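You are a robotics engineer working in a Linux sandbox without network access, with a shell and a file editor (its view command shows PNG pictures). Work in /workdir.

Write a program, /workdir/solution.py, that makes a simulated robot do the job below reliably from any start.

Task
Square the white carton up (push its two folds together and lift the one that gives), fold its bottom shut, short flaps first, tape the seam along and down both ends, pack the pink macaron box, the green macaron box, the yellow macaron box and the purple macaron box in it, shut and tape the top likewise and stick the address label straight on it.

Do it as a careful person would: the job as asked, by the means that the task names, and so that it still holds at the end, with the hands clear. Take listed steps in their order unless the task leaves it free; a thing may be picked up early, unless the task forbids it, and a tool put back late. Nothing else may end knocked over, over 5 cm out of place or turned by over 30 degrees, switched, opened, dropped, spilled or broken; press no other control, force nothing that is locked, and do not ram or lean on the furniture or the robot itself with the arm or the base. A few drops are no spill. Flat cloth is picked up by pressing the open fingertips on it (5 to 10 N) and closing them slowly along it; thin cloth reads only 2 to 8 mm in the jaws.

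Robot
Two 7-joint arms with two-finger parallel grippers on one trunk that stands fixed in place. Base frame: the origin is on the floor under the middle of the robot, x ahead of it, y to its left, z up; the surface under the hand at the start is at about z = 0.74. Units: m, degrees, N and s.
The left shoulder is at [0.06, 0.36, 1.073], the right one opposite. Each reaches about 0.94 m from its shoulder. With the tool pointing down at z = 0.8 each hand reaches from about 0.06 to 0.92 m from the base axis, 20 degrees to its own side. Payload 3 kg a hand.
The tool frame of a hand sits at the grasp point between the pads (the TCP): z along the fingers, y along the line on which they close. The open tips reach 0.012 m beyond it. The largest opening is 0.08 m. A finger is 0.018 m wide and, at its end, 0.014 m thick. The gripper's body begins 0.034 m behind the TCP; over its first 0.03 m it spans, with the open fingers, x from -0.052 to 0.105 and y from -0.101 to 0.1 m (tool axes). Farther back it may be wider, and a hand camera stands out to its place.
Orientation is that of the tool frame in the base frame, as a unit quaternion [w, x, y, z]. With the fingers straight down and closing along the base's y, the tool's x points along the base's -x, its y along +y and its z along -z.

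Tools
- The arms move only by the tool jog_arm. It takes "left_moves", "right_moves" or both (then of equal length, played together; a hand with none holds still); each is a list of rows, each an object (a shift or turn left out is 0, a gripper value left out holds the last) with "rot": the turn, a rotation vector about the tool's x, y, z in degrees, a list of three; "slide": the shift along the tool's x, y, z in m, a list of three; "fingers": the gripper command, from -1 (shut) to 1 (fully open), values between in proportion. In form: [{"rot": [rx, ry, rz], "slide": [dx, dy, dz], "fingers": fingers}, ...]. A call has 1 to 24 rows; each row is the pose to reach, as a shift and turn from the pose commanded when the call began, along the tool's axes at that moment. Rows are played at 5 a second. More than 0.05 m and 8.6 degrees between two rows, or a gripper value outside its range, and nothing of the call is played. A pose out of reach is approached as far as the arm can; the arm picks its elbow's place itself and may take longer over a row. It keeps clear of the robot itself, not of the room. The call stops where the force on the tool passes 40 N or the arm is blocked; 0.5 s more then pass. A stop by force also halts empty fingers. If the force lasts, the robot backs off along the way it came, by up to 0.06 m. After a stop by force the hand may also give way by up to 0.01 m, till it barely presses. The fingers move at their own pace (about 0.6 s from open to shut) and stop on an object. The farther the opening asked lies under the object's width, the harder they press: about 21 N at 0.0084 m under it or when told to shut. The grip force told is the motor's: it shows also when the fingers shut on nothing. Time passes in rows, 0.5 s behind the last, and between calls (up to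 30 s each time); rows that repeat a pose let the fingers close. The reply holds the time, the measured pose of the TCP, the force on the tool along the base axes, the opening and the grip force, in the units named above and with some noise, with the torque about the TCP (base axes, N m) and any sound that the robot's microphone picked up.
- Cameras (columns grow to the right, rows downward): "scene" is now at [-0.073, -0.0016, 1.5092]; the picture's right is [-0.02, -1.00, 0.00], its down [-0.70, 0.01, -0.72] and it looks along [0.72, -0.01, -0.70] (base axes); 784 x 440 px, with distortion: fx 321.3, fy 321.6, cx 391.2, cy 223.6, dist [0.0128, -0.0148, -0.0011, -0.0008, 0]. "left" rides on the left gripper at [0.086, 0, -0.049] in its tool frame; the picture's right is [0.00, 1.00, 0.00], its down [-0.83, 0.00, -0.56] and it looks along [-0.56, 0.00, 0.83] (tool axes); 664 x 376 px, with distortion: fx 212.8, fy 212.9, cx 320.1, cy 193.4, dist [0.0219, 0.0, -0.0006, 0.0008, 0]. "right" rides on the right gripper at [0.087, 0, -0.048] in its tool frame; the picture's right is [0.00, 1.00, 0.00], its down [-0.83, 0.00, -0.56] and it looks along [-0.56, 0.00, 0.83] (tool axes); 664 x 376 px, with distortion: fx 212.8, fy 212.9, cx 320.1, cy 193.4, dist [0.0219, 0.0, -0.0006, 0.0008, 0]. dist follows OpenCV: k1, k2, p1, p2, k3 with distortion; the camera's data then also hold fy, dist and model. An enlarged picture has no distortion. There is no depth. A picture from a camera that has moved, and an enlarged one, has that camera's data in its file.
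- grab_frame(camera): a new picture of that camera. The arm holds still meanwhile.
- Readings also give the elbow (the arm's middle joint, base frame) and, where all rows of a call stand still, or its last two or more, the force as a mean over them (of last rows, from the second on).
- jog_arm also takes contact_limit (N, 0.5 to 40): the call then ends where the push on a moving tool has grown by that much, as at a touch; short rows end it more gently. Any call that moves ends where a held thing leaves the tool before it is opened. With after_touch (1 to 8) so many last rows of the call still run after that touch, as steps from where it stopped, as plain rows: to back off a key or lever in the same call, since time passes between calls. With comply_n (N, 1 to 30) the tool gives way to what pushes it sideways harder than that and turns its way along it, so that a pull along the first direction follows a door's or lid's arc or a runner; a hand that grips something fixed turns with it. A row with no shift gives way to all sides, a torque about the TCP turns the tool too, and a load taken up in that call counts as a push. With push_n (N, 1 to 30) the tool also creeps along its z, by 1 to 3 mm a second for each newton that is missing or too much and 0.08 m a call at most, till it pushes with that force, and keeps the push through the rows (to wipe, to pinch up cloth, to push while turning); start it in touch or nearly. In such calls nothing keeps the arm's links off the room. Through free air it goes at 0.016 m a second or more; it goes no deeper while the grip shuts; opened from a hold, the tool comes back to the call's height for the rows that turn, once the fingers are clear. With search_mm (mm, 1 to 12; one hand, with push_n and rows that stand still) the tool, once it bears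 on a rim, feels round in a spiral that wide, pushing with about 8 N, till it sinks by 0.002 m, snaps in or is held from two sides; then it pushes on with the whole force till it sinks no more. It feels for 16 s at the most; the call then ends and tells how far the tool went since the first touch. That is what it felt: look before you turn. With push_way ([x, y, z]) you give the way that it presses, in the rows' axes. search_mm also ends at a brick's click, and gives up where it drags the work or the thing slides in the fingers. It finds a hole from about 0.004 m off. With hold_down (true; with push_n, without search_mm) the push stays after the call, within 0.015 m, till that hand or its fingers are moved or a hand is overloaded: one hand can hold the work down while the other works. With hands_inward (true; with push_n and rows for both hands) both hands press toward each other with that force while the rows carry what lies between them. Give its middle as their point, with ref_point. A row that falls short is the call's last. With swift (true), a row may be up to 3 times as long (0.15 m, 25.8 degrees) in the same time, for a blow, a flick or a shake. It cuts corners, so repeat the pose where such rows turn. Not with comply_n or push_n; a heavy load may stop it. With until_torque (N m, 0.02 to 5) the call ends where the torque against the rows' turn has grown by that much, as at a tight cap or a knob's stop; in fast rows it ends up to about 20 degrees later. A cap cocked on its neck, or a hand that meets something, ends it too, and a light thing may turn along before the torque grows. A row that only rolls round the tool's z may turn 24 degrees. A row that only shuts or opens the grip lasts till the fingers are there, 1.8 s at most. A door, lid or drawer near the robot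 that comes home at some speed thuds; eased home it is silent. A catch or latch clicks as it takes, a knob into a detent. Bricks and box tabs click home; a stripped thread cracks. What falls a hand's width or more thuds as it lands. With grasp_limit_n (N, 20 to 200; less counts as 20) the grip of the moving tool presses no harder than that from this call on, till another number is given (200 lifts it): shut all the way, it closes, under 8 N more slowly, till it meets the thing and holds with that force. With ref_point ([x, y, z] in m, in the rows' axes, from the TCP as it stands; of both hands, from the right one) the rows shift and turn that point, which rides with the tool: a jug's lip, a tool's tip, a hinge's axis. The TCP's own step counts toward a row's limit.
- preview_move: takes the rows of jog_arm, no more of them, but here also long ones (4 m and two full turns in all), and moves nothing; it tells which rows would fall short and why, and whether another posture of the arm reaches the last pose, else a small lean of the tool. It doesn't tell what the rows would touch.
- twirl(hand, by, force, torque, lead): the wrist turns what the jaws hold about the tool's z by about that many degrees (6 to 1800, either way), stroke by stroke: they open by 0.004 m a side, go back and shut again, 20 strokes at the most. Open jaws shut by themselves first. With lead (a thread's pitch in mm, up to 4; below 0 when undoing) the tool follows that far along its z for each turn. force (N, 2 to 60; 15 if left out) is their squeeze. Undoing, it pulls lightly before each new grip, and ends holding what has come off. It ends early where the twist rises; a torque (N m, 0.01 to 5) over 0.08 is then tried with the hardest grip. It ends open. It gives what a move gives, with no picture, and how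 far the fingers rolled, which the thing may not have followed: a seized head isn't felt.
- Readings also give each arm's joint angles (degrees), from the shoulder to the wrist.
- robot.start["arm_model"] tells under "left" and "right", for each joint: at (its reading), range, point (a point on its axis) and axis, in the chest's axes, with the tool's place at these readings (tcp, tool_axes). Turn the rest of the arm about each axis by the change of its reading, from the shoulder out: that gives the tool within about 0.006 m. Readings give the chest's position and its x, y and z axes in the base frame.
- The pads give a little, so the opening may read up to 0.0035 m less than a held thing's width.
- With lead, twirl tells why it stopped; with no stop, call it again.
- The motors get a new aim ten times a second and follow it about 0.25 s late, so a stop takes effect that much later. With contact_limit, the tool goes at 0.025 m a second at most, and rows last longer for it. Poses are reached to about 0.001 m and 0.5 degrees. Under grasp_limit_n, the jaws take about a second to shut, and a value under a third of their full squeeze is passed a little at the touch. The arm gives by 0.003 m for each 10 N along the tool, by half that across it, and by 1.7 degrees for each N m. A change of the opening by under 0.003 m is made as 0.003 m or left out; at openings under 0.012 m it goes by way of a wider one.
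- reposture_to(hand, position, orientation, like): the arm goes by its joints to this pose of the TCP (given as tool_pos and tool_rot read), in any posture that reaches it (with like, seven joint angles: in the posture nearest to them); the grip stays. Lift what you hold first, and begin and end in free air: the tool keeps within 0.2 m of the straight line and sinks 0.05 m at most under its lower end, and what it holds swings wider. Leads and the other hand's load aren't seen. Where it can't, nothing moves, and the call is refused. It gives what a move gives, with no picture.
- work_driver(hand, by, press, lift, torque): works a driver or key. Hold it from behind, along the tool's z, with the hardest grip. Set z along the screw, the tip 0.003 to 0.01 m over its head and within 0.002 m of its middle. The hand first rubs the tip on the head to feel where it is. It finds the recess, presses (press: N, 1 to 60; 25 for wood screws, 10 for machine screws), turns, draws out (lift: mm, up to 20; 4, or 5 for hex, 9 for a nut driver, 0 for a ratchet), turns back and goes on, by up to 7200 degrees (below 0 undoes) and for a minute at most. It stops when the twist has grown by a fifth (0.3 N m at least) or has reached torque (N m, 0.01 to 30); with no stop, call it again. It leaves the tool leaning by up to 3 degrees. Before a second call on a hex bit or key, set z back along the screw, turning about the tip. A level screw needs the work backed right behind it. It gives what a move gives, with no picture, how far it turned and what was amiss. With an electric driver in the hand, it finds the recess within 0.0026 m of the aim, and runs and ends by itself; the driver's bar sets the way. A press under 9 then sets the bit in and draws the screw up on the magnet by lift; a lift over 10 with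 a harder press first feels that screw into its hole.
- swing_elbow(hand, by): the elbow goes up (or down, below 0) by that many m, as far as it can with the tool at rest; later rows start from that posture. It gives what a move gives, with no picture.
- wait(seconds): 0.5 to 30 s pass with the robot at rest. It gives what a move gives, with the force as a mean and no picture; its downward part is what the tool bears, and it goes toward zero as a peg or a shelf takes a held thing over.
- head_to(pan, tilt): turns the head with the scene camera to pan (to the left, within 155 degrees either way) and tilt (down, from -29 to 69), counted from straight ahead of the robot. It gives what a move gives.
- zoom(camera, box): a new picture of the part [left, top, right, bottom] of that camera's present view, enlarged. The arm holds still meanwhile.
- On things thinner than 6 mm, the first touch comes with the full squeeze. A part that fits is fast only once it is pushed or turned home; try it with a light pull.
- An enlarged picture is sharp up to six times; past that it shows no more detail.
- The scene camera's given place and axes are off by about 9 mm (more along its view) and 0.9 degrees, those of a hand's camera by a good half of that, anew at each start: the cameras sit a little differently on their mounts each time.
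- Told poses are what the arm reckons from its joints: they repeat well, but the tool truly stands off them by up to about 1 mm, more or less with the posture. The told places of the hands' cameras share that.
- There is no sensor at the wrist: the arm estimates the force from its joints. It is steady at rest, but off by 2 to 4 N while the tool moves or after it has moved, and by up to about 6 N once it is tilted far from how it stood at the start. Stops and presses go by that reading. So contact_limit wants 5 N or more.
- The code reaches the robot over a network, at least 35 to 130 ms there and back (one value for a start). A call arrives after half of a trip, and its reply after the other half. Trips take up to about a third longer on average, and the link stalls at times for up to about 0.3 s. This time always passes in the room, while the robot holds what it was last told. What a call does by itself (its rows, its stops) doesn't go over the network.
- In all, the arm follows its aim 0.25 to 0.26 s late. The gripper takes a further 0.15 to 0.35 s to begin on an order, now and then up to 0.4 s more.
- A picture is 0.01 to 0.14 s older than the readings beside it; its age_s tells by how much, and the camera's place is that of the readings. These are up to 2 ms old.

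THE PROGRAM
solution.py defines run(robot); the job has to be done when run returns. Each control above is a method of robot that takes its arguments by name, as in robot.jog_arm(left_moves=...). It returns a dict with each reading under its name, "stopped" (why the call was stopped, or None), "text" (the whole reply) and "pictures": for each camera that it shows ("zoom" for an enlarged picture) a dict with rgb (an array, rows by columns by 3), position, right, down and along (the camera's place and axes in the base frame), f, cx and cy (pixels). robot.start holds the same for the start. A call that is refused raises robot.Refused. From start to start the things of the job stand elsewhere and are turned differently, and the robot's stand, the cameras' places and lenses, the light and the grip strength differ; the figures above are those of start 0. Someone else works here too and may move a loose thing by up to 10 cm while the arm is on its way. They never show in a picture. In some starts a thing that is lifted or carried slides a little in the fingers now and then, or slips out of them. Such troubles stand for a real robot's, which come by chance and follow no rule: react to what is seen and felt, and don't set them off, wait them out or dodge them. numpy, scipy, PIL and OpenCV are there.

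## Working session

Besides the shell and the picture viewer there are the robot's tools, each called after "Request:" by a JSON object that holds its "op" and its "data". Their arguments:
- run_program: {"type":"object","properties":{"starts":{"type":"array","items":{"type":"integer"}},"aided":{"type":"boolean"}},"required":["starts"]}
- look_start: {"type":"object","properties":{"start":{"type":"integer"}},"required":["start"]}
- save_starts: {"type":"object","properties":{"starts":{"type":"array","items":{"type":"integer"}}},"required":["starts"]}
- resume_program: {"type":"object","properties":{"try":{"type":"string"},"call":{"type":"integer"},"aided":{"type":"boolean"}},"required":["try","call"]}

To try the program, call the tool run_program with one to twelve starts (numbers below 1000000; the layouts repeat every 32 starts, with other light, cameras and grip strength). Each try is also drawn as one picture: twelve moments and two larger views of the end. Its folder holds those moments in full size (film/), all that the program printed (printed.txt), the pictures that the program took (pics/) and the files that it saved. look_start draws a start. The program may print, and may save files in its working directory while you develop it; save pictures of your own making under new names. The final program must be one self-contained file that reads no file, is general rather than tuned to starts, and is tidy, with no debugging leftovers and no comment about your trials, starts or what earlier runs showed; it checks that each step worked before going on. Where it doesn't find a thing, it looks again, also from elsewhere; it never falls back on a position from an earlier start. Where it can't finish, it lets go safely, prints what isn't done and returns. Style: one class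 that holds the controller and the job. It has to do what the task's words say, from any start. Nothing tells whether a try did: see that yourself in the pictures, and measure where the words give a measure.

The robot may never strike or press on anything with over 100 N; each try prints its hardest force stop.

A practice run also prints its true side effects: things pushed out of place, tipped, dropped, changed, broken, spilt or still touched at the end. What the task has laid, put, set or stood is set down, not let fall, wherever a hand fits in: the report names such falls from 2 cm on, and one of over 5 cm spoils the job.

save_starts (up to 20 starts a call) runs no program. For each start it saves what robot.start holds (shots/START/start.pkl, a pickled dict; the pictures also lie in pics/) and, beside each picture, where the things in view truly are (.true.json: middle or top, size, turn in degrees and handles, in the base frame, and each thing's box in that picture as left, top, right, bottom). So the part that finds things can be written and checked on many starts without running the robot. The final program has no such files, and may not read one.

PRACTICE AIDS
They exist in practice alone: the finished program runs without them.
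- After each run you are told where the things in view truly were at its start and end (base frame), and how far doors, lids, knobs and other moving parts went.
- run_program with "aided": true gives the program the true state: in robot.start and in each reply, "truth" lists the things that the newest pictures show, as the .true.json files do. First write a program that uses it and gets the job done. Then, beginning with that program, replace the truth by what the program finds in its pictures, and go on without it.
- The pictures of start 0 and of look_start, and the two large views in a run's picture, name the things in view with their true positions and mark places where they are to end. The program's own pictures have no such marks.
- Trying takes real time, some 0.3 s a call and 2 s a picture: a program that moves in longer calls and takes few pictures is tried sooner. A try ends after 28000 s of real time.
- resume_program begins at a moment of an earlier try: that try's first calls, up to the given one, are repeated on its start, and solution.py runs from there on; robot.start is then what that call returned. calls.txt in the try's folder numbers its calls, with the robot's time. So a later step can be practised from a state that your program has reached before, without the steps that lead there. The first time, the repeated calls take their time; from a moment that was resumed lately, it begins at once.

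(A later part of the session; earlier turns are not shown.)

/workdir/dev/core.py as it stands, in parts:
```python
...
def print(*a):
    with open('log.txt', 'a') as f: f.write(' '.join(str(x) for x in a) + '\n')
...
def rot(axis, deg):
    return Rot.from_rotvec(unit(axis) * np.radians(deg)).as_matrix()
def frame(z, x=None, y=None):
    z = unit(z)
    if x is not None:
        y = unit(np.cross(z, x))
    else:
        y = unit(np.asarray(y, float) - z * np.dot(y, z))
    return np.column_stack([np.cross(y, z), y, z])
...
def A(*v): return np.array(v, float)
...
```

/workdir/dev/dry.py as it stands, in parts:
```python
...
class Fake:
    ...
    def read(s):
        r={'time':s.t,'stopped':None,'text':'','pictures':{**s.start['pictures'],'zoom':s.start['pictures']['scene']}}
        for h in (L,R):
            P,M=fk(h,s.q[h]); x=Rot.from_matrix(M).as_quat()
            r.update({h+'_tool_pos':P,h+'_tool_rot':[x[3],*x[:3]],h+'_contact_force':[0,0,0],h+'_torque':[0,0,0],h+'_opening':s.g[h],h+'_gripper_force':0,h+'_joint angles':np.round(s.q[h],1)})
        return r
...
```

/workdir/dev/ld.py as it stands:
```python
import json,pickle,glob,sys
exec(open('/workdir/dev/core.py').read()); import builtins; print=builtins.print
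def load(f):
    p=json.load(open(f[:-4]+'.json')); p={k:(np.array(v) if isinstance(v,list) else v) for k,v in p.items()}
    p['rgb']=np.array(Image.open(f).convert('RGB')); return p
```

View /workdir/pics/m.png

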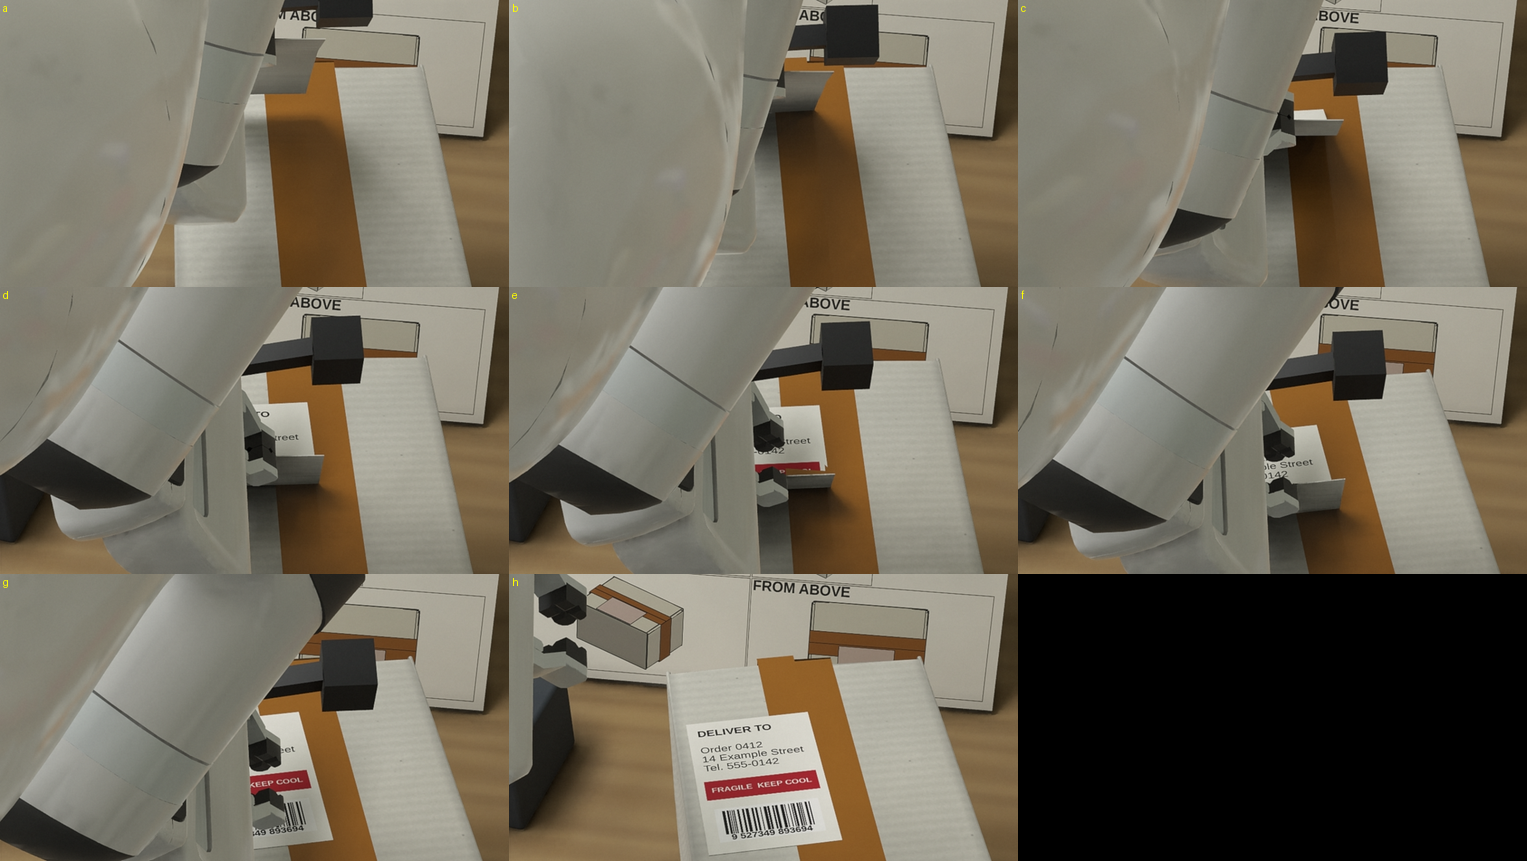

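```bash
cd /workdir/dev
cat > t2.py <<'E'
exec(open('/workdir/dev/ld.py').read())
from scipy.optimize import differential_evolution
def boxpts(lo,hi,step=.008):
    ax=[np.linspace(a,b,max(2,int((b-a)/step)+1)) for a,b in zip(lo,hi)]
    P=np.array(np.meshgrid(*ax)).reshape(3,-1).T
    return P[((np.isclose(P,lo))|(np.isclose(P,hi))).sum(1)>=1]
def hand(g):
    P=[boxpts((-.02,-.1,-.107),(.02,.1,-.034)),boxpts((-.052,-.017,-.081),(-.03,.017,-.044)),boxpts((.074,-.013,-.08),(.108,.013,-.047)),boxpts((.02,-.005,-.09),(.074,.005,-.07))]
    P+=[np.array([[.044*np.cos(a),.044*np.sin(a),z] for a in np.arange(0,6.28,.3) for z in np.arange(-.2,-.105,.01)])]
    F=[boxpts((-.009,g/2,-.008),(.009,g/2+.014,.012),.005),boxpts((-.009,g/2+.008,-.034),(.009,g/2+.0255,-.02),.005)]
    return np.vstack(P),np.vstack(F+[f*[1,-1,1] for f in F])
def sd(P,c,Rm,h):
    q=np.abs((P-c)@Rm)-h; return (np.linalg.norm(np.maximum(q,0),axis=1)+np.minimum(q.max(1),0)).min()
def carton(fs=-38,fl=-38):
    B=[]
    for s in (1,-1):
        B+=[(A(s*.1168,0,.797),np.eye(3),A(.002,.08,.0525)),(A(0,s*.0818,.797),np.eye(3),A(.115,.002,.0558))]
        Rm=rot(Y,-s*fs); B.append((A(s*.1168,0,.8493)+Rm@Z*.041,Rm,A(.002,.077,.041)))
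        Rm=rot(X,s*fl); B.append((A(0,s*.0818,.8528)+Rm@Z*.041,Rm,A(.115,.002,.041)))
    return B
def place(slot,roll,pitch,depth,off,lift):
    Mp=rot(X,pitch)@frame(-Z,x=Y)          # camera side (+y) raised
    tcp=A(0,off,.0225-depth+.012)             # in the box frame
    Rb=rot(Y,-roll)                            # fingers point to +x
    low=A(-.0235,0,-.0225) if roll>0 else A(0,0,-.0225)
    centre=A(slot-.0235*(roll>0),0,.747+lift)-Rb@low
    return centre+Rb@tcp,Rb@Mp,centre,Rb
def clear(slot,others,roll,pitch,depth,off,lift,v=False):
    p,M,c,Rb=place(slot,roll,pitch,depth,off,lift); out={}
    body,fing=hand(.056); O=[(A(o,0,.7695),np.eye(3),A(.0235,.069,.0225)) for o in others]
    bx=boxpts((-.0235,-.069,-.0225),(.0235,.069,.0225))@Rb.T+c
    for k,P in (('body',body@M.T+p),('fing',fing@M.T+p),('box',bx)):
        d=[sd(P,*b) for b in carton()+O]; out[k]=(round(min(d),4),int(np.argmin(d)))
    if v: print(slot,'roll',roll,'pitch',pitch,'depth',depth,'off',off,'lift',lift,'tcp',p,'fall %.4f'%(c[2]-.7695),out)
    return min(x[0] for x in out.values())
if __name__=='__main__':
  for pitch,off in ((0,0),(15,0),(20,0),(25,0),(15,-.01),(10,-.015)):
    print()
    for roll,lift in ((20,.008),(25,.005),(30,.004)): clear(.084,[],roll,pitch,.014,off,lift,True)
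    for roll,lift in ((0,.017),(6,.014),(10,.013)): clear(.028,[.084,-.084,-.028],roll,pitch,.014,off,lift,True)
E
python3 t2.py; python3 - <<'E'
import pickle,json
for s in range(16):
    st=pickle.load(open(f'/workdir/shots/{s}/start.pkl','rb')); d=json.load(open(f'/workdir/shots/{s}/pics/000_scene.true.json')); T=[v for v in d.values() if isinstance(v,list)][0]
    print(s,st['chest position'],st['left_tool_pos'],st['right_tool_pos'],[t['foot_top_z'] for t in T if t['name'] in('white carton','pink macaron box')],st['head pan, tilt'])
import cv2; print(cv2.__version__)
E
```

```text
0.084 roll 20 pitch 0 depth 0.014 off 0 lift 0.008 tcp [0.0679 0.     0.8034] fall 0.0147 {'body': (np.float64(-0.0019), 2), 'fing': (np.float64(0.0034), 0), 'box': (np.float64(0.0101), 0)}
0.084 roll 25 pitch 0 depth 0.014 off 0 lift 0.005 tcp [0.0636 0.     0.8009] fall 0.0128 {'body': (np.float64(-0.0019), 3), 'fing': (np.float64(0.008), 0), 'box': (np.float64(0.0108), 1)}
0.084 roll 30 pitch 0 depth 0.014 off 0 lift 0.004 tcp [0.0594 0.     0.8   ] fall 0.0127 {'body': (np.float64(-0.0018), 3), 'fing': (np.float64(0.0131), 0), 'box': (np.float64(0.0108), 1)}
0.028 roll 0 pitch 0 depth 0.014 off 0 lift 0.017 tcp [0.028 0.    0.807] fall 0.0170 {'body': (np.float64(-0.0016), 3), 'fing': (np.float64(0.003), 8), 'box': (np.float64(0.009), 8)}
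0.028 roll 6 pitch 0 depth 0.014 off 0 lift 0.014 tcp [0.0234 0.     0.8062] fall 0.0163 {'body': (np.float64(-0.0019), 3), 'fing': (np.float64(-0.0021), 10), 'box': (np.float64(0.0062), 10)}
0.028 roll 10 pitch 0 depth 0.014 off 0 lift 0.013 tcp [0.0202 0.     0.8064] fall 0.0167 {'body': (np.float64(-0.0018), 3), 'fing': (np.float64(-0.0047), 10), 'box': (np.float64(0.0043), 10)}

0.084 roll 20 pitch 15 depth 0.014 off 0 lift 0.008 tcp [0.0679 0.     0.8034] fall 0.0147 {'body': (np.float64(-0.0018), 2), 'fing': (np.float64(0.0025), 0), 'box': (np.float64(0.0101), 0)}
0.084 roll 25 pitch 15 depth 0.014 off 0 lift 0.005 tcp [0.0636 0.     0.8009] fall 0.0128 {'body': (np.float64(-0.0018), 2), 'fing': (np.float64(0.0072), 0), 'box': (np.float64(0.0108), 1)}
0.084 roll 30 pitch 15 depth 0.014 off 0 lift 0.004 tcp [0.0594 0.     0.8   ] fall 0.0127 {'body': (np.float64(-0.0018), 3), 'fing': (np.float64(0.0121), 0), 'box': (np.float64(0.0108), 1)}
0.028 roll 0 pitch 15 depth 0.014 off 0 lift 0.017 tcp [0.028 0.    0.807] fall 0.0170 {'body': (np.float64(-0.0017), 2), 'fing': (np.float64(0.0011), 8), 'box': (np.float64(0.009), 8)}
0.028 roll 6 pitch 15 depth 0.014 off 0 lift 0.014 tcp [0.0234 0.     0.8062] fall 0.0163 {'body': (np.float64(-0.0019), 2), 'fing': (np.float64(-0.004), 10), 'box': (np.float64(0.0062), 10)}
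0.028 roll 10 pitch 15 depth 0.014 off 0 lift 0.013 tcp [0.0202 0.     0.8064] fall 0.0167 {'body': (np.float64(0.0015), 2), 'fing': (np.float64(-0.0066), 10), 'box': (np.float64(0.0043), 10)}

0.084 roll 20 pitch 20 depth 0.014 off 0 lift 0.008 tcp [0.0679 0.     0.8034] fall 0.0147 {'body': (np.float64(-0.002), 2), 'fing': (np.float64(0.002), 0), 'box': (np.float64(0.0101), 0)}
0.084 roll 25 pitch 20 depth 0.014 off 0 lift 0.005 tcp [0.0636 0.     0.8009] fall 0.0128 {'body': (np.float64(-0.002), 2), 'fing': (np.float64(0.007), 0), 'box': (np.float64(0.0108), 1)}
0.084 roll 30 pitch 20 depth 0.014 off 0 lift 0.004 tcp [0.0594 0.     0.8   ] fall 0.0127 {'body': (np.float64(-0.0013), 2), 'fing': (np.float64(0.0119), 0), 'box': (np.float64(0.0108), 1)}
0.028 roll 0 pitch 20 depth 0.014 off 0 lift 0.017 tcp [0.028 0.    0.807] fall 0.0170 {'body': (np.float64(-0.002), 2), 'fing': (np.float64(0.0006), 8), 'box': (np.float64(0.009), 8)}
0.028 roll 6 pitch 20 depth 0.014 off 0 lift 0.014 tcp [0.0234 0.     0.8062] fall 0.0163 {'body': (np.float64(-0.0018), 2), 'fing': (np.float64(-0.0044), 10), 'box': (np.float64(0.0062), 10)}
0.028 roll 10 pitch 20 depth 0.014 off 0 lift 0.013 tcp [0.0202 0.     0.8064] fall 0.0167 {'body': (np.float64(0.0005), 0), 'fing': (np.float64(-0.007), 10), 'box': (np.float64(0.0043), 10)}

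0.084 roll 20 pitch 25 depth 0.014 off 0 lift 0.008 tcp [0.0679 0.     0.8034] fall 0.0147 {'body': (np.float64(-0.0018), 0), 'fing': (np.float64(0.0015), 0), 'box': (np.float64(0.0101), 0)}
0.084 roll 25 pitch 25 depth 0.014 off 0 lift 0.005 tcp [0.0636 0.     0.8009] fall 0.0128 {'body': (np.float64(-0.0019), 2), 'fing': (np.float64(0.0069), 0), 'box': (np.float64(0.0108), 1)}
0.084 roll 30 pitch 25 depth 0.014 off 0 lift 0.004 tcp [0.0594 0.     0.8   ] fall 0.0127 {'body': (np.float64(-0.0016), 5), 'fing': (np.float64(0.0117), 0), 'box': (np.float64(0.0108), 1)}
0.028 roll 0 pitch 25 depth 0.014 off 0 lift 0.017 tcp [0.028 0.    0.807] fall 0.0170 {'body': (np.float64(-0.0019), 2), 'fing': (np.float64(0.0003), 8), 'box': (np.float64(0.009), 8)}
0.028 roll 6 pitch 25 depth 0.014 off 0 lift 0.014 tcp [0.0234 0.     0.8062] fall 0.0163 {'body': (np.float64(-0.0019), 2), 'fing': (np.float64(-0.0048), 10), 'box': (np.float64(0.0062), 10)}
0.028 roll 10 pitch 25 depth 0.014 off 0 lift 0.013 tcp [0.0202 0.     0.8064] fall 0.0167 {'body': (np.float64(-0.0008), 7), 'fing': (np.float64(-0.0073), 10), 'box': (np.float64(0.0043), 10)}

0.084 roll 20 pitch 15 depth 0.014 off -0.01 lift 0.008 tcp [ 0.0679 -0.01    0.8034] fall 0.0147 {'body': (np.float64(-0.0018), 2), 'fing': (np.float64(0.0025), 0), 'box': (np.float64(0.0101), 0)}
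0.084 roll 25 pitch 15 depth 0.014 off -0.01 lift 0.005 tcp [ 0.0636 -0.01    0.8009] fall 0.0128 {'body': (np.float64(-0.0018), 2), 'fing': (np.float64(0.0072), 0), 'box': (np.float64(0.0108), 1)}
0.084 roll 30 pitch 15 depth 0.014 off -0.01 lift 0.004 tcp [ 0.0594 -0.01    0.8   ] fall 0.0127 {'body': (np.float64(-0.0014), 5), 'fing': (np.float64(0.0121), 0), 'box': (np.float64(0.0108), 1)}
0.028 roll 0 pitch 15 depth 0.014 off -0.01 lift 0.017 tcp [ 0.028 -0.01   0.807] fall 0.0170 {'body': (np.float64(-0.0017), 2), 'fing': (np.float64(0.0011), 8), 'box': (np.float64(0.009), 8)}
0.028 roll 6 pitch 15 depth 0.014 off -0.01 lift 0.014 tcp [ 0.0234 -0.01    0.8062] fall 0.0163 {'body': (np.float64(-0.0019), 2), 'fing': (np.float64(-0.004), 10), 'box': (np.float64(0.0062), 10)}
0.028 roll 10 pitch 15 depth 0.014 off -0.01 lift 0.013 tcp [ 0.0202 -0.01    0.8064] fall 0.0167 {'body': (np.float64(0.0015), 2), 'fing': (np.float64(-0.0066), 10), 'box': (np.float64(0.0043), 10)}

0.084 roll 20 pitch 10 depth 0.014 off -0.015 lift 0.008 tcp [ 0.0679 -0.015   0.8034] fall 0.0147 {'body': (np.float64(-0.0019), 2), 'fing': (np.float64(0.0029), 0), 'box': (np.float64(0.0101), 0)}
0.084 roll 25 pitch 10 depth 0.014 off -0.015 lift 0.005 tcp [ 0.0636 -0.015   0.8009] fall 0.0128 {'body': (np.float64(-0.0019), 3), 'fing': (np.float64(0.0075), 0), 'box': (np.float64(0.0108), 1)}
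0.084 roll 30 pitch 10 depth 0.014 off -0.015 lift 0.004 tcp [ 0.0594 -0.015   0.8   ] fall 0.0127 {'body': (np.float64(-0.0017), 3), 'fing': (np.float64(0.0124), 0), 'box': (np.float64(0.0108), 1)}
0.028 roll 0 pitch 10 depth 0.014 off -0.015 lift 0.017 tcp [ 0.028 -0.015  0.807] fall 0.0170 {'body': (np.float64(-0.0019), 2), 'fing': (np.float64(0.0016), 8), 'box': (np.float64(0.009), 8)}
0.028 roll 6 pitch 10 depth 0.014 off -0.015 lift 0.014 tcp [ 0.0234 -0.015   0.8062] fall 0.0163 {'body': (np.float64(-0.0019), 2), 'fing': (np.float64(-0.0035), 10), 'box': (np.float64(0.0062), 10)}
0.028 roll 10 pitch 10 depth 0.014 off -0.015 lift 0.013 tcp [ 0.0202 -0.015   0.8064] fall 0.0167 {'body': (np.float64(0.0031), 2), 'fing': (np.float64(-0.006), 10), 'box': (np.float64(0.0043), 10)}
0 [-0.0, -0.0, 1.073] [0.3365, 0.6762, 1.0005] [0.5235, -0.1521, 1.0162] [[0.74, 0.743], [0.74, 0.785]] [-1.0, 44.3]
1 [0.0002, 0.0001, 1.073] [0.5156, 0.4537, 1.0654] [0.4836, -0.0393, 1.0422] [[0.74, 0.743], [0.74, 0.785]] [7.0, 44.7]
2 [0.0001, -0.0001, 1.0729] [0.4458, 0.2772, 0.9804] [0.6413, -0.1484, 1.0807] [[0.74, 0.743], [0.74, 0.785]] [3.3, 49.4]
3 [-0.0, -0.0002, 1.0731] [0.4713, 0.3028, 1.0515] [0.5714, -0.1631, 1.0213] [[0.74, 0.743], [0.74, 0.785]] [-4.5, 45.6]
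4 [0.0, 0.0003, 1.0731] [0.4622, 0.2606, 1.0615] [0.6137, -0.1852, 1.0473] [[0.74, 0.785]] [4.9, 45.8]
5 [0.0001, -0.0001, 1.0729] [0.4683, 0.245, 1.0089] [0.5551, -0.1272, 1.0587] [[0.74, 0.785]] [0.8, 43.9]
6 [-0.0001, -0.0, 1.073] [0.5955, 0.3205, 1.0246] [0.5566, -0.123, 0.9763] [[0.74, 0.743], [0.74, 0.785]] [-0.4, 45.0]
7 [0.0002, 0.0002, 1.0729] [0.6172, 0.2502, 0.9831] [0.5841, -0.2355, 1.0827] [[0.74, 0.743], [0.74, 0.785]] [-5.3, 47.1]
8 [0.0, -0.0001, 1.073] [0.5853, 0.2761, 1.0522] [0.4728, -0.2588, 1.0297] [[0.74, 0.743], [0.74, 0.785]] [-4.3, 45.4]
9 [0.0, -0.0, 1.073] [0.5008, 0.1961, 1.0528] [0.5987, -0.2831, 1.0356] [[0.74, 0.785]] [0.4, 47.2]
10 [0.0002, -0.0001, 1.0732] [0.5362, 0.4007, 1.0444] [0.4816, -0.0653, 1.0194] [[0.74, 0.743], [0.74, 0.785]] [8.0, 47.6]
11 [-0.0, 0.0001, 1.073] [0.6382, 0.2819, 1.0788] [0.5515, -0.2382, 1.044] [[0.74, 0.743], [0.74, 0.785]] [-11.7, 46.7]
12 [0.0, 0.0001, 1.0731] [0.474, 0.2995, 0.9842] [0.5433, -0.2061, 1.0796] [[0.74, 0.743], [0.74, 0.785]] [-2.7, 47.7]
13 [0.0, -0.0, 1.073] [0.5247, 0.3013, 1.074] [0.6041, -0.2163, 1.0598] [[0.74, 0.743], [0.74, 0.785]] [-2.3, 42.5]
14 [-0.0002, -0.0001, 1.0728] [0.4691, 0.2676, 1.0318] [0.5765, -0.1731, 0.9855] [[0.74, 0.743], [0.74, 0.785]] [-7.7, 50.0]
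15 [0.0, 0.0, 1.0729] [0.4681, 0.2714, 0.9839] [0.5045, -0.1739, 1.0576] [[0.74, 0.785]] [4.1, 45.1]
4.12.0
```

```bash
cd /workdir; ls; ls dev; cat dev/core.py
```

```text
__pycache__
dev
pics
runs
shots
solution.py
start0
core.py
dry.py
e1.py
e10.py
e11.py
e12.py
e13.py
e14.py
e15.py
e16.py
e17.py
e18.py
e2.py
e3.py
e4.py
e5.py
e6.py
e7.py
e8.py
e9.py
ik.py
lay.py
ld.py
mk.sh
mont.py
pr.sh
t1.py
t2.py
import numpy as np
import cv2
from PIL import Image
from scipy.spatial.transform import Rotation as Rot
import time, re
_T0 = time.time()
def print(*a):
    with open('log.txt', 'a') as f: f.write(' '.join(str(x) for x in a) + '\n')
np.set_printoptions(precision=4, suppress=True, linewidth=160)
L, R = 'left', 'right'
X, Y, Z = np.eye(3)
def unit(v):
    v = np.asarray(v, float); return v / np.linalg.norm(v)
def rot(axis, deg):
    return Rot.from_rotvec(unit(axis) * np.radians(deg)).as_matrix()
def frame(z, x=None, y=None):
    z = unit(z)
    if x is not None:
        y = unit(np.cross(z, x))
    else:
        y = unit(np.asarray(y, float) - z * np.dot(y, z))
    return np.column_stack([np.cross(y, z), y, z])
DOWN = frame(-Z, x=-X)
def A(*v): return np.array(v, float)
def grip_value(w): return float(np.clip(w / 0.04 - 1, -1, 1))
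class Bot:
    def __init__(s, robot):
        s.r = robot; s.last = robot.start; s.cmd = {}; s.n = 0
        s.truth = {}
        s.note(robot.start)
        s.sync(L); s.sync(R)
    def note(s, rep):
        if 'left_tool_pos' in rep: s.last = rep
        if rep.get('truth'): s.fresh = {t['name']: t for t in rep['truth']}; s.truth.update(s.fresh)
        s.rep = rep
        return rep
    def pose(s, h):
        q = s.last[h + '_tool_rot']
        return np.array(s.last[h + '_tool_pos'], float), Rot.from_quat([q[1], q[2], q[3], q[0]]).as_matrix()
    def force(s, h): return np.array(s.last[h + '_contact_force'], float)
    def opening(s, h): return s.last[h + '_opening']
    def joints(s, h): return np.array(s.last[h + '_joint angles'], float)
    def sync(s, h): s.cmd[h] = s.pose(h)
    def call(s, name, **k):
        s.n += 1
        return s.note(getattr(s.r, name)(**k))
    def path(s, left=None, right=None, v=0.15, w=40, hold=0, **opt):
        """left/right: lists of (p, R, width) ; None entries keep."""
        ways = {h: list(x) for h, x in ((L, left), (R, right)) if x}
        cur = {h: s.cmd[h] for h in ways}
        rows = {h: [] for h in ways}
        for i in range(len(next(iter(ways.values())))):
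            tg = {}; n = 1
            for h in ways:
                p, M, g = (tuple(ways[h][i]) + (None, None))[:3]
                p = cur[h][0] if p is None else np.asarray(p, float)
                M = cur[h][1] if M is None else M
                rv = Rot.from_matrix(cur[h][1].T @ M).as_rotvec()
                tg[h] = p, M, g, rv
                n = max(n, int(np.ceil(np.linalg.norm(p - cur[h][0]) / (min(v, .245) * .2) - 1e-6)), int(np.ceil(np.degrees(np.linalg.norm(rv)) / (min(w, 42) * .2) - 1e-6)))
            for h in ways:
                p, M, g, rv = tg[h]
                for k in range(1, n + 1):
                    rows[h].append((cur[h][0] + (p - cur[h][0]) * k / n, cur[h][1] @ Rot.from_rotvec(rv * k / n).as_matrix(), g))
                cur[h] = p, M
        for h in ways: rows[h] += [rows[h][-1]] * hold
        N = len(next(iter(rows.values())))
        for a in range(0, N, 24):
            args = {}
            for h in ways:
                p0, M0 = s.cmd[h]; out = []
                for p, M, g in rows[h][a:a + 24]:
                    row = {'slide': (M0.T @ (p - p0)).tolist(), 'rot': np.degrees(Rot.from_matrix(M0.T @ M).as_rotvec()).tolist()}
                    if g is not None: row['fingers'] = grip_value(g)
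                    out.append(row)
                args[h + '_moves'] = out
            rep = s.call('jog_arm', **args, **opt)
            for h in ways:
                s.cmd[h] = rows[h][min(a + 24, N) - 1][:2]
            if rep['stopped'] or 'push_n' in opt or 'comply_n' in opt:
                if rep['stopped']: print('   STOP:', rep['stopped'][:100])
                for h in ways: s.sync(h)
                if rep['stopped']: return rep
            for h in ways:
                e = np.linalg.norm(s.pose(h)[0] - s.cmd[h][0]); ea = np.degrees(Rot.from_matrix(s.pose(h)[1].T @ s.cmd[h][1]).magnitude())
                if e > 0.012 or ea > 5:
                    print('   SHORT', h, round(e, 4), round(ea, 1), s.joints(h), s.extra()); s.sync(h)
        return rep
    def extra(s):
        return ' | '.join(l for l in s.rep['text'].split('\n') if not l.startswith(('left_', 'right_', 'chest', 'head', 'time', 'truth', 'left joints', 'right joints', 'stop')))[:300]
    def go(s, h, p=None, M=None, g=None, **k):
        return s.path(**{h: [(p, M, g)]}, **k)
    def by(s, h, d, **k):
        return s.go(h, s.cmd[h][0] + d, **k)
    def grip(s, h, g, **k):
        return s.go(h, g=g, **k)
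    def repost(s, h, p, M, like=None):
        q = Rot.from_matrix(M).as_quat()
        k = {} if like is None else {'like': [float(x) for x in like]}
        rep = s.call('reposture_to', hand=h, position=[float(x) for x in p], orientation=[q[3], q[0], q[1], q[2]], **k)
        s.sync(h); return rep
    def snap(s, name, cam='scene', box=None):
        rep = s.call('zoom', camera=cam, box=[int(b) for b in box]) if box is not None else s.call('grab_frame', camera=cam)
        pic = rep['pictures']['zoom' if box is not None else cam]
        if name: Image.fromarray(pic['rgb']).save(name + '.png')
        return pic
    def st(s, tag=''):
        print(tag, '#%d t=%.0f/%.0f' % (s.n, s.last['time'], time.time() - _T0), ' '.join('%s p%s F%s o%.4f' % (h[0].upper(), s.pose(h)[0], np.round(s.force(h), 1), s.opening(h)) for h in (L, R)), s.extra())
    def cam_at(s, h, eye, target, up):
        a = unit(np.asarray(target, float) - eye); r = unit(np.cross(a, up)); d = np.cross(a, r)
        C = np.column_stack([r, d, a]); T = np.column_stack([[0, 1, 0], [-.8267, 0, -.5626], [-.5626, 0, .8267]])
        M = Rot.from_matrix(C @ T.T).as_matrix()
        return np.asarray(eye) - M @ A(.086, 0, -.049), M
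    def ct(s, tag=''):
        out = []
        for n, t in s.fresh.items():
            if n == 'white carton': out.append('C%s yaw%.0f tilt%s' % (t['centre'], t['yaw'], t['tilt']))
            elif n == 'white carton inside': out.append('in%s' % t.get('top', t.get('centre')))
            elif n.startswith('white carton'): out.append(''.join(w[0] for w in n.split()[2:]) + '=%.1f' % t['now'])
        print('  ', tag, ' '.join(sorted(out)))
def project(pic, P):
    P = np.atleast_2d(P) - pic['position']
    z = P @ pic['along']; x = P @ pic['right'] / z; y = P @ pic['down'] / z
    if 'dist' in pic:
        k1, k2, p1, p2, k3 = pic['dist']; r2 = x * x + y * y; s = 1 + r2 * (k1 + r2 * (k2 + r2 * k3))
        x, y = x * s + 2 * p1 * x * y + p2 * (r2 + 2 * x * x), y * s + p1 * (r2 + 2 * y * y) + 2 * p2 * x * y
    return np.column_stack([pic['f'] * x + pic['cx'], pic.get('fy', pic['f']) * y + pic['cy']])
def ortho(pic, o, ex, ey, xr, yr, res=0.0005, name=None, grid=0.01):
    xs = np.arange(xr[0], xr[1], res); ys = np.arange(yr[0], yr[1], res)
    U, V = np.meshgrid(xs, ys)
    uv = project(pic, o + U.reshape(-1, 1) * ex + V.reshape(-1, 1) * ey).astype(np.float32)
    im = cv2.remap(pic['rgb'], uv[:, 0].reshape(U.shape), uv[:, 1].reshape(U.shape), cv2.INTER_LINEAR)
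    if grid:
        ov = im.copy()
        for k in range(int(np.ceil(xr[0] / grid)), int(xr[1] / grid) + 1):
            c = int(round((k * grid - xr[0]) / res)); cv2.line(ov, (c, 0), (c, 9999), (255, 0, 0) if k == 0 else (0, 0, 255) if k % 5 == 0 else (0, 200, 255), 1)
        for k in range(int(np.ceil(yr[0] / grid)), int(yr[1] / grid) + 1):
            c = int(round((k * grid - yr[0]) / res)); cv2.line(ov, (0, c), (9999, c), (255, 0, 0) if k == 0 else (0, 0, 255) if k % 5 == 0 else (0, 200, 255), 1)
        im = cv2.addWeighted(im, .7, ov, .3, 0)
    if name: Image.fromarray(im).save(name + '.png')
    return im
def zoom_on(b, name, P, half, cam='scene', ref=None):
    if cam == 'scene' and not hasattr(b, 'ref'): b.ref = (b.r.start.get('pictures') or {}).get('scene') or b.snap(None)
    ref = ref or b.ref
    c = project(ref, P)[0]; r = ref['f'] * half / ((P - ref['position']) @ ref['along'])
    H, W = ref['rgb'].shape[:2]
    return b.snap(name, cam, [max(0, c[0] - r), max(0, c[1] - r), min(W, c[0] + r), min(H, c[1] + r)])
VAR={311.5: 0, 305.3: 1, 343.6: 2, 366.9: 3, 367.0: 4, 321.9: 5}

import os
def start_no(): return int(re.search(r'_start(\d+)', os.getcwd()).group(1))
def variant(): return start_no() // 32
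LL,WW=.23,.16
def diag(th): return np.sqrt(LL*LL+WW*WW+2*LL*WW*np.cos(np.radians(th)))
def alpha(th): t=np.radians(th); return np.degrees(np.arctan2(LL*np.sin(t),WW+LL*np.cos(t)))
FL=.0818
def true_pose(b):
    T=b.truth; i=np.array(T['white carton inside']['top']); f=T['white carton']; C=np.array(f['centre']); a=rot(Z,f['yaw'])@X
    m=np.cross(Z,a); m*=np.sign(m@(i-C)); th=[T[k]['now'] if 'back' not in k else 180-T[k]['now'] for k in ('white carton left wall','white carton right wall','white carton back wall') if k in b.fresh]
    th=th[0] if th else 90; t=np.radians(th); c=C+m*.0018+.08*(a*np.cos(t)+m*np.sin(t)); c[2]=0
    return c,(a if a@A(1,.5,0)>0 else -a),th
def both(b,ws,**k): return b.path(left=[w[0] for w in ws],right=[w[1] for w in ws],**k)
def push_pose(c,o,d,zh,phi,side,tilt,r=.06,half=.009):
    f=np.radians(phi); u=-o*np.sin(f)+Z*np.cos(f); N=(o*np.cos(f)+Z*np.sin(f))*side
    t=np.radians(tilt); M=frame(-Z*np.cos(t)-o*np.sin(t),x=o)
    H=c+o*d+Z*zh
    if side*(phi+tilt)>=0: return H+u*r+N*(.002+half*abs(M[:,0]@N))-M@A(0,0,.012),M
    return H+u*FL+N*.002-M@A(-side*half,0,.012-(FL-r)),M
def yawed(e,deg): return rot(Z,deg)@e
def azim(e): return np.degrees(np.arctan2(e[1],e[0]))
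```

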